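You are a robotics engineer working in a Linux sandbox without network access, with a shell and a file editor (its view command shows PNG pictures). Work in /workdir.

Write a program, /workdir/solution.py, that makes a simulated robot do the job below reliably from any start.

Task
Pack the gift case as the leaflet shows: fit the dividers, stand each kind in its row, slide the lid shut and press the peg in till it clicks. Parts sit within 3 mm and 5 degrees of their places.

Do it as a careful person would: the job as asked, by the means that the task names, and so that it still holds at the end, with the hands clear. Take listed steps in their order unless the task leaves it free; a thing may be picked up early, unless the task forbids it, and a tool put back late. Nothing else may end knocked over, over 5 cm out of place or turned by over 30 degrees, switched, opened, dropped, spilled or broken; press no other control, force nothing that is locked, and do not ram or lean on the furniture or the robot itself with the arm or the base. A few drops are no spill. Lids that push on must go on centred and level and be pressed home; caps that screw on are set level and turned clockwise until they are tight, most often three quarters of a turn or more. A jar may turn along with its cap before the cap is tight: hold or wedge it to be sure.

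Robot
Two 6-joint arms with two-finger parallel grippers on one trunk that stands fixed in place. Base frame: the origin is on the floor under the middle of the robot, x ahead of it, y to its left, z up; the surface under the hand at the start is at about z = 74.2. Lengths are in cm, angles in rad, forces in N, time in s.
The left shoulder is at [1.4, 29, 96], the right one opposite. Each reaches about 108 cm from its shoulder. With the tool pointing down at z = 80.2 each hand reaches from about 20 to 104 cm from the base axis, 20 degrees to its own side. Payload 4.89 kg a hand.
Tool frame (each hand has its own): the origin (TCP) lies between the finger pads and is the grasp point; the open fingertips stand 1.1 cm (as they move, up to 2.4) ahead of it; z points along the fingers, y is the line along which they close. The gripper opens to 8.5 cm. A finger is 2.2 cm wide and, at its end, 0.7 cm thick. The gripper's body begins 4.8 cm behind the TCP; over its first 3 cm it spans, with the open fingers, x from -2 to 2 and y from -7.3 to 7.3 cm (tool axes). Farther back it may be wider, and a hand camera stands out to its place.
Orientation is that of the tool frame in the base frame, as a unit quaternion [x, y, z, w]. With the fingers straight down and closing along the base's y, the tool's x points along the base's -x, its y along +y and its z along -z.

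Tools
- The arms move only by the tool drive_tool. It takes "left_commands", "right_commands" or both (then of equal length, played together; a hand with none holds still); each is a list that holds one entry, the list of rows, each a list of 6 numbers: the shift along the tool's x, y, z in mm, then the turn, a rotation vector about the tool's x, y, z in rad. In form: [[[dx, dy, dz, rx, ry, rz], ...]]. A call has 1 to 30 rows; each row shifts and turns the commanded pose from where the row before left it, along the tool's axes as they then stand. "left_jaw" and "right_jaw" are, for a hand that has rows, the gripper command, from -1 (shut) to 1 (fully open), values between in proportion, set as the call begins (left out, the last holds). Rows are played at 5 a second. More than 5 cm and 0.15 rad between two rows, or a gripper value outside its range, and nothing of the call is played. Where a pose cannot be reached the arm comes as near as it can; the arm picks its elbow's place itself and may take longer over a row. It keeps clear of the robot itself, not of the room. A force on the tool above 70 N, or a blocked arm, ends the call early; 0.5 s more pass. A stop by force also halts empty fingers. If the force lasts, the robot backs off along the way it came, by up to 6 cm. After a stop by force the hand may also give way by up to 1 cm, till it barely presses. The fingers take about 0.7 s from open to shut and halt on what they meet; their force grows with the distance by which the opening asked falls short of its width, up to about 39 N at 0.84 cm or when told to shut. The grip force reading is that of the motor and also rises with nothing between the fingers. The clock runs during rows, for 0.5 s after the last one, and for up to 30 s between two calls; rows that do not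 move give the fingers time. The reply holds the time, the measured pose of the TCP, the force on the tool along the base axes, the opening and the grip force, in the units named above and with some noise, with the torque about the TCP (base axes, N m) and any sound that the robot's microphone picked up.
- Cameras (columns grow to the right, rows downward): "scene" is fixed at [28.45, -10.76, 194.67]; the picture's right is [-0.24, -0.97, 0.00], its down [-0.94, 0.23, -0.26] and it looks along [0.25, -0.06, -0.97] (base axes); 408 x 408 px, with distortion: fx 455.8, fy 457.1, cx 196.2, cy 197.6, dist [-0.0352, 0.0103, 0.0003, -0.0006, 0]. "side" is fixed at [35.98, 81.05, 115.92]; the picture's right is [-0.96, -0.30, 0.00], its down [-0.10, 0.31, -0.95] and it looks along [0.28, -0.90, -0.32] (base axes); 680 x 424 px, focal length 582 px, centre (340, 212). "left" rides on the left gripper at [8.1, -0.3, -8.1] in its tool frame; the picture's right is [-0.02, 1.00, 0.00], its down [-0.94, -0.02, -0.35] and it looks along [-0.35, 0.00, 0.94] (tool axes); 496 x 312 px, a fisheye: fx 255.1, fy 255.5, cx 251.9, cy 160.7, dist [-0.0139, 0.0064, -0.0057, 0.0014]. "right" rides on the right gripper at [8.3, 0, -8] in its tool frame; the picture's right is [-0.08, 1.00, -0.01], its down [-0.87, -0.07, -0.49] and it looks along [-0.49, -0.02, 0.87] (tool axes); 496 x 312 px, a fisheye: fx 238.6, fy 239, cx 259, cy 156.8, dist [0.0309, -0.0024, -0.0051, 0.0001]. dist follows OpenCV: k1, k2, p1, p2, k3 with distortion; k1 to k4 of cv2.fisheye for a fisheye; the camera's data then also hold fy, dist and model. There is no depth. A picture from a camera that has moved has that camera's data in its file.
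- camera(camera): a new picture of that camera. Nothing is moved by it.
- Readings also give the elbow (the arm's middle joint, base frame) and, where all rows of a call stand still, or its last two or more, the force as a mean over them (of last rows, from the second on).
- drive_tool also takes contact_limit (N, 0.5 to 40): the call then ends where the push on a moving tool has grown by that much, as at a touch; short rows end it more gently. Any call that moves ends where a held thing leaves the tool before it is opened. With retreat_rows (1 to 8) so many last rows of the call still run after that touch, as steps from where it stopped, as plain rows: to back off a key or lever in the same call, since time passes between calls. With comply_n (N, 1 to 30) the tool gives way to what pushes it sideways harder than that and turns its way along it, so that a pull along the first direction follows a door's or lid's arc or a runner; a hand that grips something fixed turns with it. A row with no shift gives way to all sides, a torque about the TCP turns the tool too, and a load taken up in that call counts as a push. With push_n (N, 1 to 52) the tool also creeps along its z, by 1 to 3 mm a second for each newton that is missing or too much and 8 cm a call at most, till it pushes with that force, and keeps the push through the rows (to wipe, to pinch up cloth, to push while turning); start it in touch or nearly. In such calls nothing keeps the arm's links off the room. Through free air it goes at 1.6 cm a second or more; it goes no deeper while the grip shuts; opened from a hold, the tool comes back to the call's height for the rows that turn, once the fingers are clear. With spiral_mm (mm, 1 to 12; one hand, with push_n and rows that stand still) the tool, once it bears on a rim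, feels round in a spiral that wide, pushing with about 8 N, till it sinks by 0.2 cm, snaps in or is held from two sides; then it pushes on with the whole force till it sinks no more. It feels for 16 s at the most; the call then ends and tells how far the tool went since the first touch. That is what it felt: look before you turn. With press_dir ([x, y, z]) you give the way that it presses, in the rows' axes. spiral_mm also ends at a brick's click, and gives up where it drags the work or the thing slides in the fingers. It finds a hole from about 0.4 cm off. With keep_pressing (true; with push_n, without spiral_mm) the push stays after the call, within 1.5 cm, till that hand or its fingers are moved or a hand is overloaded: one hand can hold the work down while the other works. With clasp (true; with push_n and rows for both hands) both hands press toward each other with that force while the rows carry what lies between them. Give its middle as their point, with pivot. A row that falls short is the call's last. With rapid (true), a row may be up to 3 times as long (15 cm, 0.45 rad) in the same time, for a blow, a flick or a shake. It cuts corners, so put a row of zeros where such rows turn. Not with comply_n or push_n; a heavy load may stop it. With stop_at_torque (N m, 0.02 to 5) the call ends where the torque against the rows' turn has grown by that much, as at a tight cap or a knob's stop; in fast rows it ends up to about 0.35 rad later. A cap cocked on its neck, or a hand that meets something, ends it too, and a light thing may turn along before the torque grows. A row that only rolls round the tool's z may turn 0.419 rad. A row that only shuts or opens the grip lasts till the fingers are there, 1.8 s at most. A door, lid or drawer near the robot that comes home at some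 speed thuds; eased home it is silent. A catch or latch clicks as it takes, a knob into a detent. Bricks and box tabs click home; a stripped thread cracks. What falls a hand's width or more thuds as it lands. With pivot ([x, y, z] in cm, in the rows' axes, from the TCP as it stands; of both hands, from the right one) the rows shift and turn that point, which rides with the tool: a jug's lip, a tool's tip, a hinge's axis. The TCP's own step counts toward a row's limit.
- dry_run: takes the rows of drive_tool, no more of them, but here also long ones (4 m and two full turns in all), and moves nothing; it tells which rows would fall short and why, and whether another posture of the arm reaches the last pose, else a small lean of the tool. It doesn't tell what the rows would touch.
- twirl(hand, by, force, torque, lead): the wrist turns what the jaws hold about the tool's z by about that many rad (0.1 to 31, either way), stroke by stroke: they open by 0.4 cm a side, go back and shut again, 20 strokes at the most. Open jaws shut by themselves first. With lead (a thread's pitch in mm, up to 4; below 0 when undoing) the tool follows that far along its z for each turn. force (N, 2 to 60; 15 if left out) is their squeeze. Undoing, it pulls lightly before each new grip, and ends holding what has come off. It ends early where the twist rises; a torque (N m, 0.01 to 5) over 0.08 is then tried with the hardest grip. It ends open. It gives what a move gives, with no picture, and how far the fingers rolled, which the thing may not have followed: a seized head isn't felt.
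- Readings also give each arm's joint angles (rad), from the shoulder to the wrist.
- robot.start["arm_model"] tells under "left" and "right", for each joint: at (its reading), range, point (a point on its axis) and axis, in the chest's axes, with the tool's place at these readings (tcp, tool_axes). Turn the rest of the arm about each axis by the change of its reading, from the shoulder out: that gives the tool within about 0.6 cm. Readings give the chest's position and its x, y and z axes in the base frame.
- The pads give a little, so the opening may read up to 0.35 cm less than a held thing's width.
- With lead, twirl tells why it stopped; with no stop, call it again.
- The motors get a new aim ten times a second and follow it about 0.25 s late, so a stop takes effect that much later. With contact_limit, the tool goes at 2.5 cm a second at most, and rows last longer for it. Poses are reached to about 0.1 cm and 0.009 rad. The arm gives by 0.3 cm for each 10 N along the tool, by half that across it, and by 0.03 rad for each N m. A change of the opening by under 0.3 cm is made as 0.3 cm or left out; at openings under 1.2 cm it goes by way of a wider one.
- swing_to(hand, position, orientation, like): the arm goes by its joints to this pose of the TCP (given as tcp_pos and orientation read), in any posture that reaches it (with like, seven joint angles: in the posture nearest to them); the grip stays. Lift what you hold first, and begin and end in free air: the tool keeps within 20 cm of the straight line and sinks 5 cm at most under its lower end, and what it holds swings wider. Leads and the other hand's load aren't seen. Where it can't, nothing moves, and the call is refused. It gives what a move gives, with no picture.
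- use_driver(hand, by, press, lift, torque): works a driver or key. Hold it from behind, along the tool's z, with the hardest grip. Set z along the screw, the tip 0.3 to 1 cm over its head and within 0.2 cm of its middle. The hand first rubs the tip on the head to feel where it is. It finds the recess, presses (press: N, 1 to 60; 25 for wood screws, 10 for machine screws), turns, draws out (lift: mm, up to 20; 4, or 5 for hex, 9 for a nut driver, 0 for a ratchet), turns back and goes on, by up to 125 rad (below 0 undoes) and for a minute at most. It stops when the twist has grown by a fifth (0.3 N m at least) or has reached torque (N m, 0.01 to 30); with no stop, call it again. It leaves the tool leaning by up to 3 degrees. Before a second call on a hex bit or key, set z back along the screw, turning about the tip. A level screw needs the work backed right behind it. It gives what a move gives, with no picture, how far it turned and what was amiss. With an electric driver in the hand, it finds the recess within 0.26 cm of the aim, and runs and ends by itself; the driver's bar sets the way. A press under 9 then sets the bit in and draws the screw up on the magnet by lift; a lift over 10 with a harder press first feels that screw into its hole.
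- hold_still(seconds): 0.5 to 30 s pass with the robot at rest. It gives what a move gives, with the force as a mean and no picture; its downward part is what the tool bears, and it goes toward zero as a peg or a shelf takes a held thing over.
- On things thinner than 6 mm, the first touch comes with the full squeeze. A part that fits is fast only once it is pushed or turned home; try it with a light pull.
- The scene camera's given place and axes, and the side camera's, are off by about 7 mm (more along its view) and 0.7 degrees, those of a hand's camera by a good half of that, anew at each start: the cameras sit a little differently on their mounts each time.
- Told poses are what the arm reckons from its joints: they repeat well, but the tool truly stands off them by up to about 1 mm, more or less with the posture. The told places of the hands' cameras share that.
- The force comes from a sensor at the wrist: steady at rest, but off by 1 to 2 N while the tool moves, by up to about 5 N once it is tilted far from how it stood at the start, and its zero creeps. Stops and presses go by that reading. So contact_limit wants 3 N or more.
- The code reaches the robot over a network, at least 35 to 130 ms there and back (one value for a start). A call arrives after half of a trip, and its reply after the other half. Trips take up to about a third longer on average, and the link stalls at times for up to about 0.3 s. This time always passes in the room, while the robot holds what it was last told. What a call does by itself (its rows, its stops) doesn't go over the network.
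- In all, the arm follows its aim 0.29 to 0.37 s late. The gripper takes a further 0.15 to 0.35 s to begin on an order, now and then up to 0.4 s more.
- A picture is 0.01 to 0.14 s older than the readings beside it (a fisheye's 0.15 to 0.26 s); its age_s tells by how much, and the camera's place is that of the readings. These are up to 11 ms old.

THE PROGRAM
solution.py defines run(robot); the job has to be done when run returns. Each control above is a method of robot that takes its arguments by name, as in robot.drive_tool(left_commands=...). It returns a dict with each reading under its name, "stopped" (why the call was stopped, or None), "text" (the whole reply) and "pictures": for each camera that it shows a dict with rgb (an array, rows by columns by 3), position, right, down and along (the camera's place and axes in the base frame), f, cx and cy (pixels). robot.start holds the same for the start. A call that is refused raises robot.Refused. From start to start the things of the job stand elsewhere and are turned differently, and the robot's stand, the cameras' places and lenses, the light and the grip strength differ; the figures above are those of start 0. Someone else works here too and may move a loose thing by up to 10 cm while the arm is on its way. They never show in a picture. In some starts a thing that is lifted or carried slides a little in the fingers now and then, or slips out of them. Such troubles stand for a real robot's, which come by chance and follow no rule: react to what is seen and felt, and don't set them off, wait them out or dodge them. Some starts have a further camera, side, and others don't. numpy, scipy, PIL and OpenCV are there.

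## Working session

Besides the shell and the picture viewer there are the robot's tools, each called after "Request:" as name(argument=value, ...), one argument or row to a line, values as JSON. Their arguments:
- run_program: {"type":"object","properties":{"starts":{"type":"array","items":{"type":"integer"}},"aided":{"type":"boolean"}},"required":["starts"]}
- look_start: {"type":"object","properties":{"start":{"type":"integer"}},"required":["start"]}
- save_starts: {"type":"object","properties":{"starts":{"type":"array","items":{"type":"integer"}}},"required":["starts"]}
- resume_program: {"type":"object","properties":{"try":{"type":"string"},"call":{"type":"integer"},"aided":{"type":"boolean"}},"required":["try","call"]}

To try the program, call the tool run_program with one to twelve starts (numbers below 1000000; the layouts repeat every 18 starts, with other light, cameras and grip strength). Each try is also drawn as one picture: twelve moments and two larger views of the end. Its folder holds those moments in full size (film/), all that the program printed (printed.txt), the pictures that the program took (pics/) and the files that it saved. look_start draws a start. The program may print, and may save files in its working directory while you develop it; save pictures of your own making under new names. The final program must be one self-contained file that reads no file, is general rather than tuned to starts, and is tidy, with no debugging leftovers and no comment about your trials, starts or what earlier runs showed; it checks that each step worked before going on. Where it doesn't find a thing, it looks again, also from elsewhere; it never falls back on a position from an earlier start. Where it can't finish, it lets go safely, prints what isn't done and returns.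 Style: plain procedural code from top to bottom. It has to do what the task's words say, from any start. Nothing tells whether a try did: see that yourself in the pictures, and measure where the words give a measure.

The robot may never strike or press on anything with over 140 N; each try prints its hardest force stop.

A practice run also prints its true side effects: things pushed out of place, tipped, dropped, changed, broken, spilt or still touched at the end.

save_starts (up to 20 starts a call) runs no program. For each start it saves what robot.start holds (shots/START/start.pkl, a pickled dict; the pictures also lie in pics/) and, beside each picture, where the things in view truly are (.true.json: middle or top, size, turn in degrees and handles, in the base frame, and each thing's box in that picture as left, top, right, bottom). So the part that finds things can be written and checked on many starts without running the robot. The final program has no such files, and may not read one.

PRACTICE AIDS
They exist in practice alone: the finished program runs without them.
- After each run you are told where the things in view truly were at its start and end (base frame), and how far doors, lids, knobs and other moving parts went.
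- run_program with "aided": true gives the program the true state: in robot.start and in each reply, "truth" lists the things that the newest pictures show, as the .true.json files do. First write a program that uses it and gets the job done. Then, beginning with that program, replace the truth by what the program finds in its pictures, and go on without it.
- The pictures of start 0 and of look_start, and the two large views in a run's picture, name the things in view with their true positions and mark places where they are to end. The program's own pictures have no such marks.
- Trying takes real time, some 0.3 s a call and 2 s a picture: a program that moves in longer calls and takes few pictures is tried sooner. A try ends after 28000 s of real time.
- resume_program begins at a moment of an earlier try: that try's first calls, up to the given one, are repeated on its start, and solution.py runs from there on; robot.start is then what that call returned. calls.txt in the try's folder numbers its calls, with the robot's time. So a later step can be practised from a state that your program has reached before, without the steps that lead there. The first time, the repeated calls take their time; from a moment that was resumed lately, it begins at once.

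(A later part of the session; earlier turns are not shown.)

Request:
run_program(
  starts=[288,290,292,293,294,296,297,299,300,301,302,303],
  aided=true,
)

```text
start 288: the program ran to its end; ended at 1100 s after 555 calls; force stops 0; side effects: none; picture: runs/021_start288/film.png
truly, at the start (base frame, cm): pine gift case middle [68.7, -19.2, 80.1], turned -174.0 degrees; long divider middle [72.9, 13.4, 77.5], turned 59.0 degrees; short divider middle [79.1, 9.7, 77.5], turned 59.0 degrees; long divider middle [76.0, 11.6, 77.5], turned 59.0 degrees; short divider middle [82.2, 7.8, 77.5], turned 59.0 degrees; small oil bottle middle [56.7, -40.6, 78.7], turned -120.0 degrees; small oil bottle middle [54.6, 10.3, 78.7], turned -176.0 degrees; small oil bottle middle [49.4, -60.1, 78.7], turned -92.0 degrees; small honey jar middle [47.7, -25.6, 78.4], turned 116.0 degrees; small honey jar middle [62.3, -1.0, 78.4], turned -65.0 degrees; small honey jar middle [49.3, 2.5, 78.4], turned -4.0 degrees; round paprika tin middle [62.3, 11.6, 78.4], turned -122.0 degrees; round paprika tin middle [48.4, -8.0, 78.4], turned 81.0 degrees; round paprika tin middle [56.5, 24.1, 78.4], turned -169.0 degrees; sliding lid middle [73.6, -56.2, 75.7], turned 161.0 degrees; red locking peg middle [64.1, -38.5, 75.2], turned -110.0 degrees
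truly, at the end (base frame, cm): pine gift case middle [68.7, -19.2, 80.1], turned -174.0 degrees; long divider middle [68.6, -15.8, 77.7], turned 6.0 degrees; short divider middle [72.7, -18.8, 77.7], turned 96.0 degrees; long divider middle [69.3, -22.6, 77.7], turned 6.0 degrees; short divider middle [65.2, -19.6, 77.7], turned -84.0 degrees; small oil bottle middle [77.1, -25.2, 79.5], turned -164.0 degrees; small oil bottle middle [69.7, -26.0, 79.5], turned -156.0 degrees; small oil bottle middle [62.1, -26.8, 79.5], turned -26.0 degrees; small honey jar middle [61.5, -19.9, 79.3], turned 116.0 degrees; small honey jar middle [69.0, -19.2, 79.3], turned -64.0 degrees; small honey jar middle [76.6, -18.4, 79.3], turned -78.0 degrees; round paprika tin middle [68.3, -12.2, 79.3], turned -162.0 degrees; round paprika tin middle [75.8, -11.6, 79.3], turned 91.0 degrees; round paprika tin middle [60.7, -13.1, 79.3], turned 147.0 degrees; sliding lid middle [68.1, -19.2, 85.9], turned -174.0 degrees; red locking peg middle [57.0, -20.3, 84.9], turned 160.0 degrees

start 290: the program ran to its end; ended at 1130 s after 561 calls; force stops 0; side effects: none; picture: runs/021_start290/film.png
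truly, at the start (base frame, cm): pine gift case middle [74.2, -7.0, 78.8], turned -90.0 degrees; long divider middle [76.2, 23.9, 76.3], turned 63.0 degrees; short divider middle [82.4, 20.8, 76.3], turned 63.0 degrees; long divider middle [79.3, 22.4, 76.3], turned 63.0 degrees; short divider middle [85.4, 19.2, 76.3], turned 63.0 degrees; small oil bottle middle [68.7, 23.7, 77.5], turned 39.0 degrees; small oil bottle middle [58.2, 27.2, 77.5], turned 169.0 degrees; small oil bottle middle [51.5, -20.1, 77.5], turned -19.0 degrees; small honey jar middle [54.9, -49.7, 77.2], turned -15.0 degrees; small honey jar middle [81.4, 38.9, 77.2], turned -136.0 degrees; small honey jar middle [51.5, -10.2, 77.2], turned 46.0 degrees; round paprika tin middle [64.4, 10.5, 77.2], turned -127.0 degrees; round paprika tin middle [57.9, 4.1, 77.2], turned -92.0 degrees; round paprika tin middle [47.0, -34.0, 77.2], turned -112.0 degrees; sliding lid middle [79.6, -39.8, 74.6], turned 51.0 degrees; red locking peg middle [61.5, -30.7, 74.1], turned 152.0 degrees
truly, at the end (base frame, cm): pine gift case middle [74.1, -7.1, 78.8], turned -90.0 degrees; long divider middle [77.4, -6.9, 76.5], turned 90.0 degrees; short divider middle [74.2, -3.2, 76.5], turned 0.0 degrees; long divider middle [70.8, -6.8, 76.5], turned 90.0 degrees; short divider middle [74.1, -10.4, 76.5], turned 0.0 degrees; small oil bottle middle [80.7, -6.9, 78.3], turned 24.0 degrees; small oil bottle middle [80.6, -13.9, 78.3], turned 179.0 degrees; small oil bottle middle [80.7, 0.4, 78.3], turned 11.0 degrees; small honey jar middle [74.1, -14.1, 78.0], turned 48.0 degrees; small honey jar middle [74.1, -6.8, 78.0], turned -136.0 degrees; small honey jar middle [74.2, 0.3, 78.0], turned -18.0 degrees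; round paprika tin middle [67.5, -6.8, 78.0], turned -77.0 degrees; round paprika tin middle [67.3, -14.1, 78.0], turned -22.0 degrees; round paprika tin middle [67.6, 0.3, 78.0], turned -153.0 degrees; sliding lid middle [74.1, -7.8, 84.3], turned -90.0 degrees; red locking peg middle [74.0, -18.4, 83.3], turned -79.0 degrees

start 292: the program ran to its end; ended at 955 s after 508 calls; force stops 0; side effects: none; picture: runs/021_start292/film.png
truly, at the start (base frame, cm): pine gift case middle [73.2, 9.8, 79.5], turned -86.0 degrees; long divider middle [74.5, 38.7, 77.2], turned 133.0 degrees; short divider middle [79.2, 43.1, 77.2], turned 133.0 degrees; long divider middle [76.9, 40.9, 77.2], turned 133.0 degrees; short divider middle [81.6, 45.4, 77.2], turned 133.0 degrees; small oil bottle middle [55.3, 2.7, 78.2], turned 83.0 degrees; small oil bottle middle [50.7, 24.3, 78.2], turned -67.0 degrees; small oil bottle middle [66.8, -13.8, 78.2], turned 171.0 degrees; small honey jar middle [49.5, 40.6, 78.0], turned 161.0 degrees; small honey jar middle [58.4, -20.6, 78.0], turned -5.0 degrees; small honey jar middle [87.5, 12.4, 78.0], turned 115.0 degrees; round paprika tin middle [53.9, 33.6, 78.0], turned 12.0 degrees; round paprika tin middle [89.5, 2.3, 78.0], turned 79.0 degrees; round paprika tin middle [55.2, -4.3, 78.0], turned 119.0 degrees; sliding lid middle [89.2, -22.9, 75.6], turned -73.0 degrees; red locking peg middle [70.6, -35.1, 75.1], turned -166.0 degrees
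truly, at the end (base frame, cm): pine gift case middle [73.3, 9.8, 79.5], turned -86.0 degrees; long divider middle [70.1, 10.0, 77.4], turned 94.0 degrees; short divider middle [73.0, 13.5, 77.4], turned -177.0 degrees; long divider middle [76.3, 10.3, 77.4], turned 94.0 degrees; short divider middle [73.4, 6.8, 77.4], turned -176.0 degrees; small oil bottle middle [79.8, 3.9, 79.0], turned 11.0 degrees; small oil bottle middle [79.0, 17.1, 79.0], turned -29.0 degrees; small oil bottle middle [79.4, 10.4, 79.0], turned -160.0 degrees; small honey jar middle [72.9, 16.9, 78.8], turned 89.0 degrees; small honey jar middle [73.7, 3.4, 78.8], turned -2.0 degrees; small honey jar middle [73.3, 10.1, 78.8], turned 119.0 degrees; round paprika tin middle [66.6, 16.6, 78.8], turned -25.0 degrees; round paprika tin middle [67.0, 9.7, 78.8], turned 93.0 degrees; round paprika tin middle [67.5, 3.0, 78.8], turned 163.0 degrees; sliding lid middle [73.4, 9.3, 84.7], turned -86.0 degrees; red locking peg middle [73.9, -0.7, 83.8], turned -95.0 degrees

start 293: the program ran to its end; ended at 1726 s after 852 calls; force stops 1, the hardest at 186 N; side effects: none; picture: runs/021_start293/film.png
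truly, at the start (base frame, cm): pine gift case middle [78.3, -13.9, 80.2], turned 175.0 degrees; long divider middle [82.2, 17.5, 77.9], turned 89.0 degrees; short divider middle [88.7, 17.4, 77.9], turned 89.0 degrees; long divider middle [85.5, 17.5, 77.9], turned 89.0 degrees; short divider middle [91.9, 17.4, 77.9], turned 89.0 degrees; small oil bottle middle [73.7, 3.6, 78.9], turned -134.0 degrees; small oil bottle middle [74.3, 17.6, 78.9], turned 49.0 degrees; small oil bottle middle [57.8, -49.1, 78.9], turned -11.0 degrees; small honey jar middle [61.1, -33.9, 78.7], turned -149.0 degrees; small honey jar middle [54.3, -31.1, 78.7], turned 173.0 degrees; small honey jar middle [75.6, 28.9, 78.7], turned 45.0 degrees; round paprika tin middle [102.6, 5.6, 78.7], turned -180.0 degrees; round paprika tin middle [60.9, -2.1, 78.7], turned -37.0 degrees; round paprika tin middle [58.6, -22.5, 78.7], turned -97.0 degrees; sliding lid middle [88.8, -41.4, 76.3], turned 2.0 degrees; red locking peg middle [68.3, -40.0, 75.8], turned -105.0 degrees
truly, at the end (base frame, cm): pine gift case middle [79.6, -15.1, 80.2], turned -178.0 degrees; long divider middle [79.7, -12.0, 78.1], turned -178.0 degrees; short divider middle [83.2, -15.0, 78.1], turned 93.0 degrees; long divider middle [80.0, -18.2, 78.1], turned -178.0 degrees; short divider middle [76.4, -15.2, 78.1], turned 93.0 degrees; small oil bottle middle [73.0, -21.4, 79.7], turned -31.0 degrees; small oil bottle middle [79.4, -20.9, 79.7], turned 99.0 degrees; small oil bottle middle [86.4, -21.0, 79.7], turned -61.0 degrees; small honey jar middle [73.3, -15.4, 79.5], turned -133.0 degrees; small honey jar middle [86.4, -14.7, 79.5], turned 144.0 degrees; small honey jar middle [79.5, -14.6, 79.5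], turned 18.0 degrees; round paprika tin middle [79.7, -8.6, 79.5], turned -169.0 degrees; round paprika tin middle [86.2, -8.7, 79.5], turned -40.0 degrees; round paprika tin middle [73.3, -9.8, 79.5], turned 177.0 degrees; sliding lid middle [79.0, -15.1, 85.4], turned -177.0 degrees; red locking peg middle [69.0, -15.5, 84.5], turned 31.0 degrees

start 294: the program ran to its end; ended at 1413 s after 657 calls; force stops 0; side effects: none; picture: runs/021_start294/film.png
truly, at the start (base frame, cm): pine gift case middle [74.1, -5.0, 79.4], turned -97.0 degrees; long divider middle [76.6, 21.9, 77.0], turned 68.0 degrees; short divider middle [82.9, 19.4, 77.0], turned 68.0 degrees; long divider middle [79.7, 20.7, 77.0], turned 68.0 degrees; short divider middle [86.1, 18.2, 77.0], turned 68.0 degrees; small oil bottle middle [53.2, -17.2, 78.1], turned 135.0 degrees; small oil bottle middle [58.6, 23.4, 78.1], turned -142.0 degrees; small oil bottle middle [58.9, -47.4, 78.1], turned -151.0 degrees; small honey jar middle [54.2, 3.5, 77.8], turned -13.0 degrees; small honey jar middle [54.2, -9.8, 77.8], turned 13.0 degrees; small honey jar middle [57.4, -29.7, 77.8], turned 29.0 degrees; round paprika tin middle [67.1, 21.8, 77.8], turned -125.0 degrees; round paprika tin middle [62.6, 11.7, 77.8], turned 108.0 degrees; round paprika tin middle [68.1, 36.0, 77.8], turned 152.0 degrees; sliding lid middle [89.0, -34.7, 75.3], turned 178.0 degrees; red locking peg middle [71.8, -34.6, 74.8], turned -21.0 degrees
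truly, at the end (base frame, cm): pine gift case middle [74.1, -5.0, 79.4], turned -97.0 degrees; long divider middle [70.9, -4.2, 77.2], turned 83.0 degrees; short divider middle [82.9, 19.4, 77.0], turned 69.0 degrees; long divider middle [79.7, 20.7, 77.0], turned 69.0 degrees; short divider middle [86.1, 18.2, 77.0], turned 69.0 degrees; small oil bottle middle [53.2, -17.2, 78.1], turned 135.0 degrees; small oil bottle middle [58.6, 23.4, 78.1], turned -142.0 degrees; small oil bottle middle [58.9, -47.4, 78.1], turned -151.0 degrees; small honey jar middle [54.2, 3.5, 77.8], turned -13.0 degrees; small honey jar middle [54.2, -9.8, 77.8], turned 13.0 degrees; small honey jar middle [57.4, -29.7, 77.8], turned 29.0 degrees; round paprika tin middle [67.1, 21.8, 77.8], turned -125.0 degrees; round paprika tin middle [62.6, 11.7, 77.8], turned 108.0 degrees; round paprika tin middle [68.1, 36.0, 77.8], turned 152.0 degrees; sliding lid middle [89.0, -34.7, 75.3], turned 178.0 degrees; red locking peg middle [71.8, -34.6, 74.8], turned -21.0 degrees
Stopped: cap. Not done: long divider, long divider, short divider, short divider, bottle, bottle, bottle, jar, jar, jar, tin, tin, tin, lid, peg, locking.

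start 296: the program ran to its end; ended at 1032 s after 536 calls; force stops 0; side effects: none; picture: runs/021_start296/film.png
truly, at the start (base frame, cm): pine gift case middle [67.1, 0.6, 78.8], turned -99.0 degrees; long divider middle [72.5, 28.5, 76.5], turned 82.0 degrees; short divider middle [78.8, 27.6, 76.5], turned 82.0 degrees; long divider middle [75.7, 28.0, 76.5], turned 82.0 degrees; short divider middle [82.0, 27.1, 76.5], turned 82.0 degrees; small oil bottle middle [51.0, 27.3, 77.6], turned 9.0 degrees; small oil bottle middle [50.8, 3.6, 77.6], turned -24.0 degrees; small oil bottle middle [57.5, 41.2, 77.6], turned -11.0 degrees; small honey jar middle [48.3, -20.2, 77.3], turned -140.0 degrees; small honey jar middle [58.9, 18.4, 77.3], turned 104.0 degrees; small honey jar middle [59.4, 30.8, 77.3], turned 155.0 degrees; round paprika tin middle [42.8, -36.2, 77.3], turned -147.0 degrees; round paprika tin middle [85.9, 5.7, 77.3], turned 4.0 degrees; round paprika tin middle [46.3, -27.5, 77.3], turned -175.0 degrees; sliding lid middle [75.0, -41.2, 74.9], turned -63.0 degrees; red locking peg middle [53.2, -31.2, 74.5], turned -9.0 degrees
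truly, at the end (base frame, cm): pine gift case middle [67.1, 0.6, 78.8], turned -99.0 degrees; long divider middle [64.1, 1.4, 76.7], turned 81.0 degrees; short divider middle [67.6, 4.3, 76.7], turned -9.0 degrees; long divider middle [70.1, 0.5, 76.7], turned 81.0 degrees; short divider middle [66.6, -2.3, 76.7], turned -9.0 degrees; small oil bottle middle [74.2, 6.5, 78.3], turned 50.0 degrees; small oil bottle middle [72.1, -6.6, 78.3], turned -78.0 degrees; small oil bottle middle [73.2, 0.0, 78.3], turned -15.0 degrees; small honey jar middle [68.2, 7.5, 78.1], turned -79.0 degrees; small honey jar middle [66.1, -5.7, 78.1], turned 100.0 degrees; small honey jar middle [67.1, 0.9, 78.1], turned 147.0 degrees; round paprika tin middle [62.2, 8.4, 78.1], turned 164.0 degrees; round paprika tin middle [61.1, 1.9, 78.1], turned -4.0 degrees; round paprika tin middle [60.1, -4.7, 78.1], turned -93.0 degrees; sliding lid middle [67.0, 0.1, 83.9], turned -99.0 degrees; red locking peg middle [65.5, -9.6, 83.0], turned -118.0 degrees

start 297: the program ran to its end; ended at 1209 s after 584 calls; force stops 0; side effects: none; picture: runs/021_start297/film.png
truly, at the start (base frame, cm): pine gift case middle [89.4, 7.5, 80.1], turned 15.0 degrees; long divider middle [88.8, 38.1, 77.6], turned 75.0 degrees; short divider middle [95.3, 36.4, 77.6], turned 75.0 degrees; long divider middle [92.1, 37.2, 77.6], turned 75.0 degrees; short divider middle [98.5, 35.5, 77.6], turned 75.0 degrees; small oil bottle middle [71.2, -33.5, 78.7], turned 22.0 degrees; small oil bottle middle [81.2, -13.0, 78.7], turned -121.0 degrees; small oil bottle middle [73.7, -18.0, 78.7], turned -101.0 degrees; small honey jar middle [73.7, -9.5, 78.5], turned -52.0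 degrees; small honey jar middle [76.6, 39.4, 78.5], turned -1.0 degrees; small honey jar middle [67.2, 27.1, 78.5], turned -173.0 degrees; round paprika tin middle [63.1, 38.8, 78.5], turned -115.0 degrees; round paprika tin middle [68.7, 2.0, 78.5], turned -121.0 degrees; round paprika tin middle [73.6, 54.0, 78.5], turned 153.0 degrees; sliding lid middle [104.8, -26.1, 76.0], turned -30.0 degrees; red locking peg middle [85.2, -25.0, 75.5], turned -66.0 degrees
truly, at the end (base frame, cm): pine gift case middle [79.5, 6.9, 80.1], turned -52.0 degrees; long divider middle [76.8, 5.2, 77.8], turned -52.0 degrees; short divider middle [77.2, 9.9, 77.8], turned 38.0 degrees; long divider middle [81.8, 9.1, 77.8], turned -52.0 degrees; short divider middle [81.4, 4.4, 77.8], turned 38.0 degrees; small oil bottle middle [84.4, 11.0, 79.5], turned 55.0 degrees; small oil bottle middle [88.7, 5.7, 79.5], turned -83.0 degrees; small oil bottle middle [80.1, 16.8, 79.5], turned -43.0 degrees; small honey jar middle [79.3, 7.2, 79.3], turned -55.0 degrees; small honey jar middle [83.5, 1.6, 79.3], turned 1.0 degrees; small honey jar middle [75.0, 12.8, 79.3], turned 145.0 degrees; round paprika tin middle [74.2, 3.3, 79.3], turned -43.0 degrees; round paprika tin middle [78.5, -2.4, 79.3], turned -54.0 degrees; round paprika tin middle [70.1, 8.8, 79.3], turned 151.0 degrees; sliding lid middle [79.9, 6.4, 85.4], turned -52.0 degrees; red locking peg middle [86.2, -1.7, 84.4], turned -90.0 degrees

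start 299: the program ran to its end; ended at 2416 s after 1299 calls; force stops 0; side effects: none; picture: runs/021_start299/film.png
truly, at the start (base frame, cm): pine gift case middle [69.0, 1.1, 79.8], turned -80.0 degrees; long divider middle [72.4, 34.0, 77.4], turned 88.0 degrees; short divider middle [79.2, 33.7, 77.4], turned 88.0 degrees; long divider middle [75.8, 33.8, 77.4], turned -92.0 degrees; short divider middle [82.5, 33.6, 77.4], turned 88.0 degrees; small oil bottle middle [51.3, 14.4, 78.4], turned 35.0 degrees; small oil bottle middle [51.2, 40.4, 78.4], turned -84.0 degrees; small oil bottle middle [59.8, -31.8, 78.4], turned -160.0 degrees; small honey jar middle [84.1, 14.6, 78.2], turned -18.0 degrees; small honey jar middle [71.9, -42.8, 78.2], turned 39.0 degrees; small honey jar middle [55.0, 26.8, 78.2], turned 60.0 degrees; round paprika tin middle [64.3, 19.3, 78.2], turned 37.0 degrees; round paprika tin middle [54.7, -15.6, 78.2], turned 123.0 degrees; round paprika tin middle [57.9, -23.8, 78.2], turned -135.0 degrees; sliding lid middle [99.8, -22.4, 75.7], turned -73.0 degrees; red locking peg middle [68.1, -18.3, 75.2], turned -33.0 degrees
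truly, at the end (base frame, cm): pine gift case middle [68.5, 1.0, 79.8], turned -82.0 degrees; long divider middle [65.2, 1.0, 77.6], turned 99.0 degrees; short divider middle [67.9, 5.0, 77.6], turned 9.0 degrees; long divider middle [71.6, 1.9, 77.6], turned -81.0 degrees; short divider middle [68.9, -2.1, 77.6], turned 9.0 degrees; small oil bottle middle [74.9, 2.3, 79.2], turned 14.0 degrees; small oil bottle middle [76.0, -4.5, 79.2], turned -120.0 degrees; small oil bottle middle [73.7, 9.4, 79.2], turned -118.0 degrees; small honey jar middle [68.4, 1.3, 79.0], turned -25.0 degrees; small honey jar middle [69.5, -5.6, 79.0], turned -17.0 degrees; small honey jar middle [67.5, 8.2, 79.0], turned -12.0 degrees; round paprika tin middle [62.0, 0.5, 79.0], turned 90.0 degrees; round paprika tin middle [61.0, 7.3, 79.0], turned 97.0 degrees; round paprika tin middle [63.1, -6.7, 79.0], turned -82.0 degrees; sliding lid middle [68.8, -1.4, 85.2], turned -82.0 degrees; red locking peg middle [70.1, -11.6, 84.2], turned -75.0 degrees
Stopped: the fingers ran into something at the peg. Not done: peg, locking.

start 300: the program ran to its end; ended at 1377 s after 654 calls; force stops 0; side effects: none; picture: runs/021_start300/film.png
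truly, at the start (base frame, cm): pine gift case middle [80.5, 8.2, 80.1], turned 111.0 degrees; long divider middle [65.1, 42.1, 77.6], turned 94.0 degrees; short divider middle [72.0, 42.6, 77.6], turned 94.0 degrees; long divider middle [68.5, 42.4, 77.6], turned 94.0 degrees; short divider middle [75.4, 42.9, 77.6], turned 94.0 degrees; small oil bottle middle [50.1, 33.7, 78.7], turned 54.0 degrees; small oil bottle middle [61.3, 22.1, 78.7], turned 15.0 degrees; small oil bottle middle [57.0, 38.8, 78.7], turned 32.0 degrees; small honey jar middle [62.7, 4.9, 78.5], turned -63.0 degrees; small honey jar middle [47.2, 47.9, 78.5], turned -39.0 degrees; small honey jar middle [53.8, 12.7, 78.5], turned 13.0 degrees; round paprika tin middle [69.6, -8.4, 78.5], turned 4.0 degrees; round paprika tin middle [58.1, -0.3, 78.5], turned 165.0 degrees; round paprika tin middle [68.2, -34.7, 78.5], turned 104.0 degrees; sliding lid middle [95.8, -22.3, 75.9], turned -94.0 degrees; red locking peg middle [76.5, -11.1, 75.4], turned -147.0 degrees
truly, at the end (base frame, cm): pine gift case middle [80.5, 8.2, 80.1], turned 111.0 degrees; long divider middle [83.6, 9.2, 77.8], turned 111.0 degrees; short divider middle [72.0, 42.6, 77.6], turned 94.0 degrees; long divider middle [68.5, 42.4, 77.6], turned 94.0 degrees; short divider middle [75.4, 42.9, 77.6], turned 94.0 degrees; small oil bottle middle [50.1, 33.7, 78.7], turned 54.0 degrees; small oil bottle middle [61.3, 22.1, 78.7], turned 15.0 degrees; small oil bottle middle [57.0, 38.8, 78.7], turned 32.0 degrees; small honey jar middle [62.7, 4.9, 78.5], turned -63.0 degrees; small honey jar middle [47.2, 47.9, 78.5], turned -39.0 degrees; small honey jar middle [53.8, 12.7, 78.5], turned 13.0 degrees; round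 paprika tin middle [69.6, -8.4, 78.5], turned 4.0 degrees; round paprika tin middle [58.1, -0.3, 78.5], turned 165.0 degrees; round paprika tin middle [68.2, -34.7, 78.5], turned 104.0 degrees; sliding lid middle [95.8, -22.3, 75.9], turned -94.0 degrees; red locking peg middle [76.5, -11.1, 75.4], turned -147.0 degrees
Stopped: cap. Not done: long divider, long divider, short divider, short divider, bottle, bottle, bottle, jar, jar, jar, tin, tin, tin, lid, peg, locking.

start 301: the program did not end by itself; ended at 95 s after 66 calls; force stops 0; side effects: none; picture: runs/021_start301/film.png
truly, at the start (base frame, cm): pine gift case middle [79.8, -11.6, 79.6], turned -114.0 degrees; long divider middle [86.8, 14.8, 76.9], turned 67.0 degrees; short divider middle [93.5, 11.9, 76.9], turned 67.0 degrees; long divider middle [90.1, 13.4, 76.9], turned 67.0 degrees; short divider middle [96.9, 10.5, 76.9], turned 67.0 degrees; small oil bottle middle [60.2, -44.2, 78.1], turned 75.0 degrees; small oil bottle middle [59.7, -18.6, 78.1], turned 82.0 degrees; small oil bottle middle [100.0, -14.9, 78.1], turned -57.0 degrees; small honey jar middle [59.2, -35.8, 77.8], turned -75.0 degrees; small honey jar middle [98.7, -30.0, 77.8], turned -110.0 degrees; small honey jar middle [67.2, -26.5, 77.8], turned 96.0 degrees; round paprika tin middle [76.1, 11.5, 77.8], turned -14.0 degrees; round paprika tin middle [76.8, 20.6, 77.8], turned -124.0 degrees; round paprika tin middle [79.1, 34.8, 77.8], turned -158.0 degrees; sliding lid middle [90.0, -50.6, 75.1], turned -131.0 degrees; red locking peg middle [59.5, -56.8, 74.6], turned 140.0 degrees
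truly, at the end (base frame, cm): pine gift case middle [79.8, -11.6, 79.6], turned -114.0 degrees; long divider middle [86.8, 14.8, 76.9], turned 67.0 degrees; short divider middle [93.5, 11.9, 76.9], turned 67.0 degrees; long divider middle [90.1, 13.4, 76.9], turned 67.0 degrees; short divider middle [96.9, 10.5, 76.9], turned 67.0 degrees; small oil bottle middle [60.2, -44.2, 78.1], turned 75.0 degrees; small oil bottle middle [59.7, -18.6, 78.1], turned 82.0 degrees; small oil bottle middle [100.0, -14.9, 78.1], turned -57.0 degrees; small honey jar middle [59.2, -35.8, 77.8], turned -75.0 degrees; small honey jar middle [98.7, -30.0, 77.8], turned -110.0 degrees; small honey jar middle [67.2, -26.5, 77.8], turned 96.0 degrees; round paprika tin middle [76.1, 11.5, 77.8], turned -14.0 degrees; round paprika tin middle [76.8, 20.6, 77.8], turned -124.0 degrees; round paprika tin middle [79.1, 34.8, 77.8], turned -158.0 degrees; sliding lid middle [90.0, -50.6, 75.1], turned -131.0 degrees; red locking peg middle [59.5, -56.8, 74.6], turned 140.0 degrees

start 302: the program ran to its end; ended at 1088 s after 540 calls; force stops 0; side effects: none; picture: runs/021_start302/film.png
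truly, at the start (base frame, cm): pine gift case middle [64.7, 5.8, 79.0], turned -108.0 degrees; long divider middle [72.2, 32.6, 76.5], turned 63.0 degrees; short divider middle [78.3, 29.5, 76.5], turned 63.0 degrees; long divider middle [75.2, 31.1, 76.5], turned 63.0 degrees; short divider middle [81.3, 28.0, 76.5], turned 63.0 degrees; small oil bottle middle [47.5, 3.3, 77.6], turned 173.0 degrees; small oil bottle middle [47.7, -32.0, 77.6], turned 130.0 degrees; small oil bottle middle [57.8, -15.4, 77.6], turned 35.0 degrees; small honey jar middle [60.3, 32.0, 77.4], turned -120.0 degrees; small honey jar middle [53.7, -25.5, 77.4], turned -21.0 degrees; small honey jar middle [50.7, 25.0, 77.4], turned -42.0 degrees; round paprika tin middle [61.1, 25.4, 77.4], turned 78.0 degrees; round paprika tin middle [82.1, 5.2, 77.4], turned -145.0 degrees; round paprika tin middle [49.9, 34.1, 77.4], turned -96.0 degrees; sliding lid middle [82.4, -27.2, 74.8], turned 98.0 degrees; red locking peg middle [67.9, -31.6, 74.3], turned -20.0 degrees
truly, at the end (base frame, cm): pine gift case middle [64.6, 5.8, 79.0], turned -109.0 degrees; long divider middle [61.7, 7.1, 76.7], turned 71.0 degrees; short divider middle [65.9, 9.4, 76.7], turned -19.0 degrees; long divider middle [67.9, 5.0, 76.7], turned 71.0 degrees; short divider middle [63.6, 2.6, 76.7], turned -19.0 degrees; small oil bottle middle [73.2, 10.8, 78.4], turned -156.0 degrees; small oil bottle middle [68.8, -2.8, 78.4], turned 112.0 degrees; small oil bottle middle [71.0, 4.0, 78.4], turned 37.0 degrees; small honey jar middle [64.9, 6.0, 78.2], turned -118.0 degrees; small honey jar middle [62.6, -0.7, 78.2], turned 25.0 degrees; small honey jar middle [67.0, 12.8, 78.2], turned 18.0 degrees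; round paprika tin middle [56.3, 1.4, 78.2], turned 180.0 degrees; round paprika tin middle [58.4, 8.1, 78.2], turned -169.0 degrees; round paprika tin middle [60.9, 14.9, 78.2], turned -125.0 degrees; sliding lid middle [64.5, 5.2, 84.5], turned -109.0 degrees; red locking peg middle [61.1, -4.8, 83.5], turned -118.0 degrees

start 303: the program ran to its end; ended at 1269 s after 665 calls; force stops 0; side effects: none; picture: runs/021_start303/film.png
truly, at the start (base frame, cm): pine gift case middle [83.3, -14.7, 79.6], turned -3.0 degrees; long divider middle [87.5, 10.0, 77.1], turned 71.0 degrees; short divider middle [94.1, 7.7, 77.1], turned 71.0 degrees; long divider middle [90.8, 8.9, 77.1], turned 71.0 degrees; short divider middle [97.4, 6.5, 77.1], turned 71.0 degrees; small oil bottle middle [91.3, 27.9, 78.2], turned -97.0 degrees; small oil bottle middle [62.6, -12.4, 78.2], turned -130.0 degrees; small oil bottle middle [68.6, -33.1, 78.2], turned 150.0 degrees; small honey jar middle [66.3, 15.4, 77.9], turned -85.0 degrees; small honey jar middle [58.0, -23.2, 77.9], turned -39.0 degrees; small honey jar middle [75.5, 3.8, 77.9], turned 62.0 degrees; round paprika tin middle [63.1, -41.7, 77.9], turned 22.0 degrees; round paprika tin middle [64.1, 0.2, 77.9], turned -117.0 degrees; round paprika tin middle [59.3, -54.2, 77.9], turned 141.0 degrees; sliding lid middle [84.7, -50.8, 75.3], turned -169.0 degrees; red locking peg middle [59.4, -34.1, 74.8], turned 151.0 degrees
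truly, at the end (base frame, cm): pine gift case middle [75.6, -12.4, 79.6], turned -60.0 degrees; long divider middle [72.6, -13.8, 77.3], turned -60.0 degrees; short divider middle [73.7, -9.0, 77.3], turned 30.0 degrees; long divider middle [78.4, -10.5, 77.3], turned -60.0 degrees; short divider middle [77.3, -15.4, 77.3], turned 30.0 degrees; small oil bottle middle [85.0, -15.3, 79.0], turned -132.0 degrees; small oil bottle middle [81.4, -8.7, 79.0], turned -125.0 degrees; small oil bottle middle [77.5, -2.4, 79.0], turned 169.0 degrees; small honey jar middle [75.5, -12.1, 78.8], turned -85.0 degrees; small honey jar middle [71.8, -5.7, 78.8], turned -85.0 degrees; small honey jar middle [79.2, -18.4, 78.8], turned 62.0 degrees; round paprika tin middle [73.2, -21.8, 78.8], turned 107.0 degrees; round paprika tin middle [69.6, -15.5, 78.8], turned 163.0 degrees; round paprika tin middle [66.0, -9.1, 78.8], turned 166.0 degrees; sliding lid middle [75.9, -12.9, 85.2], turned -60.0 degrees; red locking peg middle [81.3, -22.3, 84.2], turned 136.0 degrees
```

```bash
cd /workdir; for s in 294 300; do echo == $s; sed -n 3,22p runs/021_start$s/log.txt | cut -c1-210; done; echo == 301; tail -3 runs/021_start301/log.txt | cut -c1-200; cat runs/021_start301/printed.txt; tail -2 runs/021_start301/calls.txt; free -m
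```

```text
== 294
 140.2 survey pic 17 case(74,-5|0.9) lid(89,-35|4.0) leaf(100,10|3.2) rack(81,20|2.1) long(86,18|10.7) long(83,19|10.7) long(80,20|10.7) long(76,21|10.7) jar(54,4|3.4) jar(54,-10|3.4) jar(57,-30|3.3) tin(63,12|
 157.5   dividers pic 18 s 2.84 err [-0.01  0.07 -0.03] yaw 0. l 2.66 err [-0.06  0.04 -0.03] yaw 0. l 2.59 err [ 0.02  0.04 -0.03] yaw 0. s 2.51 err [-0.05  0.01 -0.03] yaw 0.
 157.5 FETCH long divider [76.54 21.94]
 163.7   locate tin left pic 19 True 2.58 err [0.03 0.06 0.02] tilt 0.0/0
 163.7   locate long divider left pic 19 True 1.90 err [-0.09  0.06 -0.03] yaw 0.3 tilt 0.0/0
 170.8   locate tin left pic 20 True 2.48 err [ 0.02 -0.01  0.02] tilt 0.0/0
 170.8   locate long divider left pic 20 True 1.86 err [-0.08  0.05 -0.03] yaw 0.4 tilt 0.0/0
 176.5  gripped long divider left cost 1.16 w 0.30 0.27 slack 1.40 hold [-0.99  0.    5.08] [ 0.  0. -1.]
 184.2   brought pic 21 err [ 0.   -0.03  0.  ] yaw 0.4 tilt 0.1/0
 184.2    STOP stopped in row 30 (left hand): the held thing left the tool; the commanded pose is now the [-0.2 -0.3 -0.4] [70.81 -5.15 82.07]
 190.8   lower 2.37 [-0.2 -0.3 -0.4]
 190.8 !! TROUBLE the long divider has slipped out of the fingers (pic 21)
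 198.4   case left pic 22 0.96 err [0.02 0.07 0.02] yaw 0.2 tilt 0.0/0
 204.5   dividers pic 23 s 3.18 err [-0.04  0.08 -0.03] yaw -0 s 2.84 err [-0.05  0.06 -0.03] yaw -0 l 2.58 err [-0.02  0.03 -0.03] yaw -0
 211.0 survey pic 24 case(74,-5|1.0) lid(89,-35|4.0) leaf(100,10|3.2) rack(81,19|1.8) long(86,17|10.7) long(83,18|10.7) long(79,20|10.7) long(76,21|10.7) jar(54,4|3.4) jar(54,-10|3.4) jar(57,-30|3.3) tin(63,12|
 222.9   dividers pic 25 s 2.62 err [-0.05  0.09 -0.03] yaw -0 l 2.42 err [-0.01  0.09 -0.03] yaw -0 s 2.35 err [-0.08  0.07 -0.03] yaw -0
 222.9 HUNT long divider [70.92 -4.2  79.53]
 258.4   EXAMINE long divider [70.92 -4.2  77.86] pics 27 31 score 1.03 at [-0.12 -3.27  3.31] err [ 0.03  0.08 -0.04] yaw 0.5 tilt 0.0/0
 305.7   EXAMINE long divider [70.93 -4.12 77.16] pics 32 36 score 1.07 at [-0.22 -3.26  3.31] err [ 0.04  0.18 -0.04] yaw 0.4 tilt 0.0/0
 352.8   EXAMINE long divider [74.16 -4.62 77.86] pics 37 41 score 0.88 at [ 0.14 -3.27  3.31] err [-0.   -0.18 -0.04] yaw 0.4 tilt 0.0/0
== 300
 131.5 survey pic 17 case(81,8|0.9) lid(96,-22|4.0) leaf(93,42|3.1) rack(70,42|1.9) long(76,42|10.7) long(72,42|10.7) long(69,42|10.7) long(65,41|10.7) jar(54,13|3.4) tin(70,-8|3.3) jar(47,48|3.3) tin(58,-0|3.3
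 146.8   dividers pic 18 l 2.85 err [ 0.02 -0.07 -0.02] yaw 0. s 2.84 err [-0.05 -0.02 -0.02] yaw 0. l 2.83 err [ 0.01 -0.06 -0.02] yaw 0. s 2.66 err [-0.03 -0.08 -0.02] yaw 0.
 146.8 FETCH long divider [65.11 42.04]
 152.9   locate bottle left pic 19 True 2.52 err [ 0.04 -0.02 -0.01] tilt 0.0/0
 152.9   locate long divider left pic 19 True 1.86 err [ 0.02 -0.06 -0.02] yaw 0.2 tilt 0.0/0
 160.3   locate bottle left pic 20 True 2.31 err [ 0.07 -0.05 -0.01] tilt 0.0/0
 160.3   locate long divider left pic 20 True 1.76 err [ 0.02 -0.06 -0.02] yaw 0.3 tilt 0.0/0
 165.8  gripped long divider left cost 1.31 w 0.30 0.32 slack 1.40 hold [-1.   0.   5.1] [ 0.  0. -1.]
 174.0   brought pic 21 err [-0.   -0.08 -0.04] yaw 0.4 tilt 0.1/0
 182.3    touch [-0.3  0.6  0.2] [83.99  8.25 80.28]
 185.3   lower -0.03 [-0.3  0.6  0.2]
 194.8   case left pic 22 0.91 err [-0.05 -0.   -0.05] yaw 0.4 tilt 0.0/0
 194.8   locate long divider left pic 22 False 0 err [ 0.03 -0.09 -0.02] yaw 0.4 tilt 0.0/0
 194.8 !! TROUBLE the long divider is not in its place (pic 22)
 199.3   case left pic 23 0.94 err [-0.04 -0.01 -0.05] yaw 0.4 tilt 0.0/0
 205.0   dividers pic 24 s 3.27 err [-0.03 -0.03 -0.02] yaw 0. s 3.12 err [-0.02 -0.07 -0.02] yaw 0. l 2.70 err [ 0.04 -0.1  -0.02] yaw 0.
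 210.7 survey pic 25 case(81,8|0.9) lid(96,-22|4.0) leaf(93,42|3.1) rack(70,41|1.6) long(76,41|10.7) long(72,41|10.7) long(69,41|10.7) long(65,40|10.7) jar(54,13|3.4) tin(70,-8|3.3) jar(47,48|3.3) tin(58,-0|3.3
 222.7   dividers pic 26 s 2.76 err [-0.04 -0.03 -0.02] yaw 0. l 2.58 err [ 0.03 -0.06 -0.02] yaw 0. s 2.58 err [-0.03 -0.05 -0.02] yaw 0.
 222.7 HUNT long divider [83.63  9.11 77.78]
 256.0   EXAMINE long divider [83.63  9.11 78.45] pics 28 32 score 1.02 at [ 0.51 -3.32  3.33] err [-0.12  0.39 -0.02] yaw 0.3 tilt 0.0/0
== 301
  12.5 survey pic 1 case(79,-11|2.3) lid(89,-50|4.0) leaf(105,17|3.1) rack(91,12|2.3) long(96,10|10.7) long(93,12|10.7) long(89,13|10.7) long(86,15|10.7) jar(67,-26|3.2) jar(98,-30|3.2) jar(59,-35|3.2
65 94.6 s hold_still
66 94.7 s camera
               total        used        free      shared  buff/cache   available
Mem:            3984         279        3775          13         107        3705
Swap:              0           0           0
```

```bash
cd /workdir; for s in 288 290 292 296 297 302 303; do echo == $s $(grep PLACED runs/021_start$s/log.txt | sed 's/.*PLACED//; s/ divider//' | tr -d '\n'); grep -E "TROUBLE|STOP|SOUND|HUNT|pressed" runs/021_start$s/log.txt | cut -c1-150; done; echo == 293;  grep -E "TROUBLE|STOP|SOUND|PLACED|HUNT|EXAMINE|INSPECT|HAND OVER|DRAG|SET|pressed" runs/021_start293/log.txt | cut -c1-190
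```

```text
== 288 long 0.03 long 0.04 short 0.06 short 0.08 bottle 0.11 bottle 0.06 bottle 0.06 jar 0.04 jar 0.01 jar 0.07 tin 0.15 tin 0.17 tin 0.08 lid 0.07 peg 0.22
 462.1 !! TROUBLE the bottle is not where it was (pic 42)
 489.9 !! TROUBLE the bottle is not where it was (pic 45)
1059.9    STOP stopped in row 3 (right hand): it sank and bears again, or is held from two sides; the com [-0.2 -0.4  1.1] [ 55.65 -19.65  87.76]
1088.6    SOUND heard snap
1094.7   pressed -0.07 1
== 290 long 0.01 long 0.04 short 0.02 short 0.03 bottle 0.06 bottle 0.20 ASTRAY bottle bottle 0.15 bottle 0.08 jar 0.03 jar 0.08 jar 0.03 tin 0.10 tin 0.12 tin 0.03 lid 0.10 peg 0.36
1117.6    SOUND heard snap
1123.7   pressed -0.02 1
== 292 long 0.03 long 0.02 short 0.02 short 0.01 bottle 0.13 bottle 0.19 bottle 0.12 jar 0.09 jar 0.09 jar 0.09 tin 0.11 tin 0.10 tin 0.07 lid 0.14 peg 0.15
 908.5    STOP stopped in row 3 (right hand): it sank and bears again, or is held from two sides; the com [-1.4 -1.9 -1.7] [73.99 -2.48 86.49]
 942.5    SOUND heard snap
 948.5   pressed -0.08 1
== 296 long 0.02 long 0.01 short 0.04 short 0.03 bottle 0.13 bottle 0.10 bottle 0.07 jar 0.04 jar 0.08 jar 0.08 tin 0.04 tin 0.06 tin 0.05 lid 0.08 peg 0.12
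 988.0    STOP stopped in row 3 (right hand): it sank and bears again, or is held from two sides; the com [ 0.3 -1.1 -0.9] [ 65.17 -11.3   85.6 ]
1018.6    SOUND heard snap
1024.7   pressed -0.03 1
== 297 long 0.04 long 0.06 short 0.01 short 0.02 bottle 0.18 bottle 0.15 bottle 0.04 jar 0.07 jar 0.13 jar 0.08 tin 0.12 tin 0.07 tin 0.10 lid 0.09 peg 0.27
1156.8    STOP stopped in row 3 (right hand): it sank and bears again, or is held from two sides; the com [-4.3 -1.   1.4] [86.48 -3.74 86.77]
1194.7    SOUND heard snap
1200.6   pressed -0.04 1
== 302 long 0.08 long 0.01 short 0.01 short 0.05 bottle 0.08 bottle 0.10 bottle 0.05 jar 0.10 jar 0.13 jar 0.13 tin 0.08 tin 0.10 tin 0.12 lid 0.13 peg 0.02
1075.5    SOUND heard snap
1081.8   pressed -0.01 1
== 303 long 0.01 long 0.01 short 0.10 short 0.10 bottle 0.13 bottle 0.13 bottle 0.08 jar 0.10 jar 0.16 jar 0.02 tin 0.06 tin 0.08 tin 0.07 lid 0.05 peg 0.35
1196.1    STOP stopped in row 3 (right hand): it sank and bears again, or is held from two sides; the com [-1.7 -0.6  0. ] [ 80.21 -21.52  87.05]
1227.1    SOUND heard snap
1232.8   pressed -0.05 1
== 293
 205.5 PLACED long divider 0.04
 259.8 PLACED long divider 0.02
 311.6 PLACED short divider 0.06
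 364.4 PLACED short divider 0.04
 416.8 PLACED bottle 0.14
 465.1 PLACED bottle 0.07
 513.2 PLACED bottle 0.08
 562.9 PLACED jar 0.15
 611.0 PLACED jar 0.05
 638.3    STOP stopped in row 11 (left hand): the held thing left the tool; the commanded pose is now the [-0.1  0.1 -0.5] [ 77.93 -10.58  97.82]
 641.1 !! TROUBLE the left hand was held up on its way (pic 59)
 647.2 HUNT jar [ 78.2  -10.67  96.91]
 684.1   EXAMINE jar [ 78.2  -10.67  78.96] pics 62 66 score 1.62 at [ 0.61 -6.8   4.5 ] err [-0.01 -0.09 -0.04] tilt 0.0/0
 730.7   EXAMINE jar [78.49 -7.09 79.46] pics 67 71 score 1.75 at [ 0.6  -6.79  4.5 ] err [ 0.01 -0.11 -0.04] tilt 0.0/0
 806.2 PLACED jar 0.06
 861.6 PLACED tin 0.15
 921.5 PLACED tin 0.07
 958.9 SET DOWN [70.  5.]
1008.0 !! TROUBLE the tin is not where it was (pic 88)
1087.1 PLACED tin 0.07
1151.2 PLACED lid 0.05
1188.4    STOP stopped in row 3 (right hand): the force on the tool passed its limit at 186 N (the readin [-1.2  1.8  0.4] [ 66.32 -13.17  86.68]
1199.5 !! TROUBLE the peg has slipped out of the fingers (pic 102)
1207.1 HUNT peg [ 68.01 -13.35  84.68]
1241.8   EXAMINE peg [ 68.01 -13.35  78.96] pics 105 109 score 0.52 at [ 9.82  9.82 10.43] err [-18.6   -4.82  -0.1 ] tilt 90.4/92
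1285.5   EXAMINE peg [ 79.82 -15.12  78.96] pics 110 114 score 1.48 at [-8.97  5.76 10.53] err [ 0.01 -0.02 -0.  ] tilt 91.0/92
1328.4   EXAMINE peg [ 89.01 -20.52  85.5 ] pics 115 119 score 1.62 at [-9.01  5.77 10.52] err [ 0.06 -0.03 -0.02] tilt 92.7/92
1372.0 HUNT peg [ 89.06 -20.53  85.48]
1405.3   EXAMINE peg [ 89.06 -20.53  78.96] pics 123 127 score 1.59 at [-8.82  5.71 10.56] err [ 0.02 -0.1   0.02] tilt 93.1/92
1447.5   EXAMINE peg [ 88.82 -20.5   85.52] pics 128 132 score 1.56 at [-8.83  5.71 10.58] err [ 0.02 -0.1   0.04] tilt 94.2/92
1490.7 HUNT peg [ 88.82 -20.5   85.54]
1524.0   EXAMINE peg [ 88.82 -20.5   78.96] pics 136 140 score 1.56 at [-8.02  5.72 10.58] err [ 0.06 -0.03  0.04] tilt 93.5/92
1566.9   EXAMINE peg [ 88.06 -20.53  85.54] pics 141 145 score 1.54 at [-8.03  5.73 10.53] err [ 0.06 -0.03 -0.  ] tilt 93.2/92
1617.0 SET DOWN [ 60.  -16.7]
1678.0    STOP stopped in row 3 (left hand): it sank and bears again, or is held from two sides; the comm [ 0.  -1.2  1.2] [ 67.36 -15.63  87.18]
1690.7 PLACED peg 0.06
1713.6    SOUND heard snap
1719.6   pressed -0.05 1
```

```bash
cd /workdir; grep -n "FETCH lid" runs/021_start299/log.txt; n=$(grep -n "FETCH lid" runs/021_start299/log.txt | head -1 | cut -d: -f1); sed -n "$n,+52p" runs/021_start299/log.txt | cut -c1-170; dmesg 2>/dev/null | tail -5; ls -l --time-style=full-iso runs/021_start*/log.txt runs/021_start*/solution.py | awk '{print $7,$9}' | cut -c1-8,19-
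```

```text
147: 880.0 FETCH lid [ 99.74 -22.48]
 880.0 FETCH lid [ 99.74 -22.48]
 894.1   locate lid right pic 78 True 4.14 err [-0.04  0.01 -0.08] yaw -0.1 tilt 0.0/0
 900.9   locate lid right pic 79 True 3.96 err [-0.02  0.02 -0.08] yaw -0.1 tilt 0.0/0
 906.6  gripped lid right cost 3.13 w 7.86 7.95 slack 0.66 hold [-0.   -0.08  2.65] [ 0.    0.3  -0.96]
 913.9   brought pic 80 err [-0.01 -0.04 -0.02] yaw 0.4 tilt 0.3/1
 915.1   load pic 81 err [-0.03 -0.04  0.03] yaw 0.4 tilt 0.6/1
 936.4    touch [-0.7 -2.7 -2.8] [69.11  0.47 86.51]
 946.7   case right pic 82 0.96 err [-0.08 -0.07 -0.06] yaw 0.3 tilt 0.0/0
 946.7   locate lid right pic 82 True 1.84 err [-0.02 -0.01  0.05] yaw 0.2 tilt 0.0/0
 946.7 PLACED lid 0.09
 946.7 FETCH peg [ 66.74 -19.51]
 954.2   locate block right pic 83 True 2.08 at [ 68.16 -31.91  75.34]
 954.2   locate peg right pic 83 True 3.25 err [-0.07 -0.05 -0.08] tilt 90.0/92
 961.9   locate block right pic 84 True 1.81 at [ 67.87 -30.91  75.34]
 961.9   locate peg right pic 84 True 3.36 err [-0.15 -0.02 -0.08] tilt 90.0/92
 967.9  gripped peg right cost 4.12 w 3.57 3.60 slack 2.40 hold [-1.63  0.    1.79] [ 1. -0. -0.]
 969.1 SET DOWN [ 58.39 -18.45]
 982.6    touch [ 0.2 -0.2  0.2] [ 57.46 -19.94  76.74]
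 985.3   lower 0.00 [ 0.2 -0.2  0.2]
 989.2 FETCH peg [ 58.39 -18.45]
 996.2   locate peg right pic 85 True 3.38 err [-0.13  0.08 -0.08] tilt 90.0/92
1003.8   locate peg right pic 86 True 3.15 err [-0.03  0.17 -0.08] tilt 90.0/92
1009.0  gripped peg right cost 3.17 w 1.77 1.75 slack 2.40 hold [-1.53  0.    3.96] [ 0.52 -0.   -0.85]
1020.9   brought pic 87 err [-0.05 -0.01 -0.11] tilt 0.2/2
1022.5    touch [ 2.2 -1.  -1.1] [ 71.25 -11.38  87.63]
1069.5   case right pic 88 0.94 err [-0.06 -0.03 -0.06] yaw 0.1 tilt 0.0/0
1069.5   locate peg right pic 88 True 1.03 err [-0.28  0.73 -0.24] tilt 0.0/35
1069.5 PLACED peg 0.74 ASTRAY peg
1069.5 FETCH peg [69.92 -9.27]
1074.4   locate peg right pic 89 False 0 err [-0.28  0.73 -0.24] tilt 0.0/35
1074.4 !! TROUBLE the peg is not where it was (pic 89)
1080.3   case right pic 90 0.87 err [-0.06 -0.08 -0.06] yaw 0.1 tilt 0.0/0
1080.3 HUNT peg [69.92 -9.27 85.16]
1112.7   EXAMINE peg [69.92 -9.27 78.23] pics 92 96 score 1.83 at [11.51 -0.29 11.09] err [-0.08 -0.09 -0.08] tilt 35.6/35
1153.8   EXAMINE peg [ 70.12 -10.09  85.32] pics 97 101 score 1.78 at [11.49 -0.3  11.1 ] err [-0.09 -0.07 -0.07] tilt 34.7/35
1171.8 survey pic 102 case(69,1|0.9) rack(77,34|2.1) peg(70,-11|1.8) leaf(103,21|3.1) bloc(68,-32|2.4) clut(118,-42|11.6) missing []
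1171.8 FETCH peg [ 70.4  -11.05]
1182.3   locate peg right pic 103 True 1.61 err [-0.1  -0.07 -0.07] tilt 34.7/35
1186.3   locate peg right pic 104 True 1.62 err [-0.11 -0.04 -0.07] tilt 34.7/35
1192.2  gripped peg right cost 1.62 w 1.77 1.75 slack 2.40 hold [-0.65  1.39  3.96] [ 0.22 -0.47 -0.85]
1198.8   brought pic 105 err [-0.16  0.09 -0.12] tilt 0.1/2
1200.4    touch [ 1.9 -1.1 -0.8] [ 70.63 -11.37  88.15]
1203.8    STOP stopped in row 3 (right hand): it sank and bears again, or is held from two sides; the com [ 2.  -1.2 -1.1] [ 70.6  -11.88  87.56]
1238.1   case right pic 106 0.91 err [-0.06  0.01 -0.06] yaw 0.4 tilt 0.0/0
1238.1   locate peg right pic 106 True 1.52 err [0.01 0.12 0.96] tilt 0.0/0
1238.1 PLACED peg 1.57 ASTRAY peg
1238.1 FETCH peg [ 70.11 -11.48]
1242.4   locate peg right pic 107 False 0 err [0.01 0.12 0.96] tilt 0.0/0
1242.4 !! TROUBLE the peg is not where it was (pic 107)
1248.2   case right pic 108 0.86 err [-0.08 -0.02 -0.06] yaw 0.4 tilt 0.0/0
1248.2 HUNT peg [ 70.11 -11.48  85.16]
1279.2   EXAMINE peg [ 70.11 -11.48  78.23] pics 110 114 score 1.76 at [13.1  -0.25  9.86] err [-0.06 -0.11 -0.1 ] tilt 3.9/0
1320.1   EXAMINE peg [ 70.04 -11.71  84.1 ] pics 115 119 score 1.67 at [13.16 -0.2   9.86] err [ 0.01 -0.16 -0.11] tilt 5.9/0
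02:36:51 runs/021_start288/log.txt
02:10:25 runs/021_start288/solution.py
02:38:23 runs/021_start290/log.txt
02:11:15 runs/021_start290/solution.py
02:31:59 runs/021_start292/log.txt
02:09:33 runs/021_start292/solution.py
02:48:09 runs/021_start293/log.txt
02:11:20 runs/021_start293/solution.py
02:42:37 runs/021_start294/log.txt
02:10:25 runs/021_start294/solution.py
02:34:52 runs/021_start296/log.txt
02:09:36 runs/021_start296/solution.py
02:39:01 runs/021_start297/log.txt
02:11:20 runs/021_start297/solution.py
02:58:07 runs/021_start299/log.txt
02:10:23 runs/021_start299/solution.py
02:41:53 runs/021_start300/log.txt
02:09:36 runs/021_start300/solution.py
02:10:05 runs/021_start301/log.txt
02:09:36 runs/021_start301/solution.py
02:37:30 runs/021_start302/log.txt
02:10:23 runs/021_start302/solution.py
02:40:03 runs/021_start303/log.txt
02:11:20 runs/021_start303/solution.py
```

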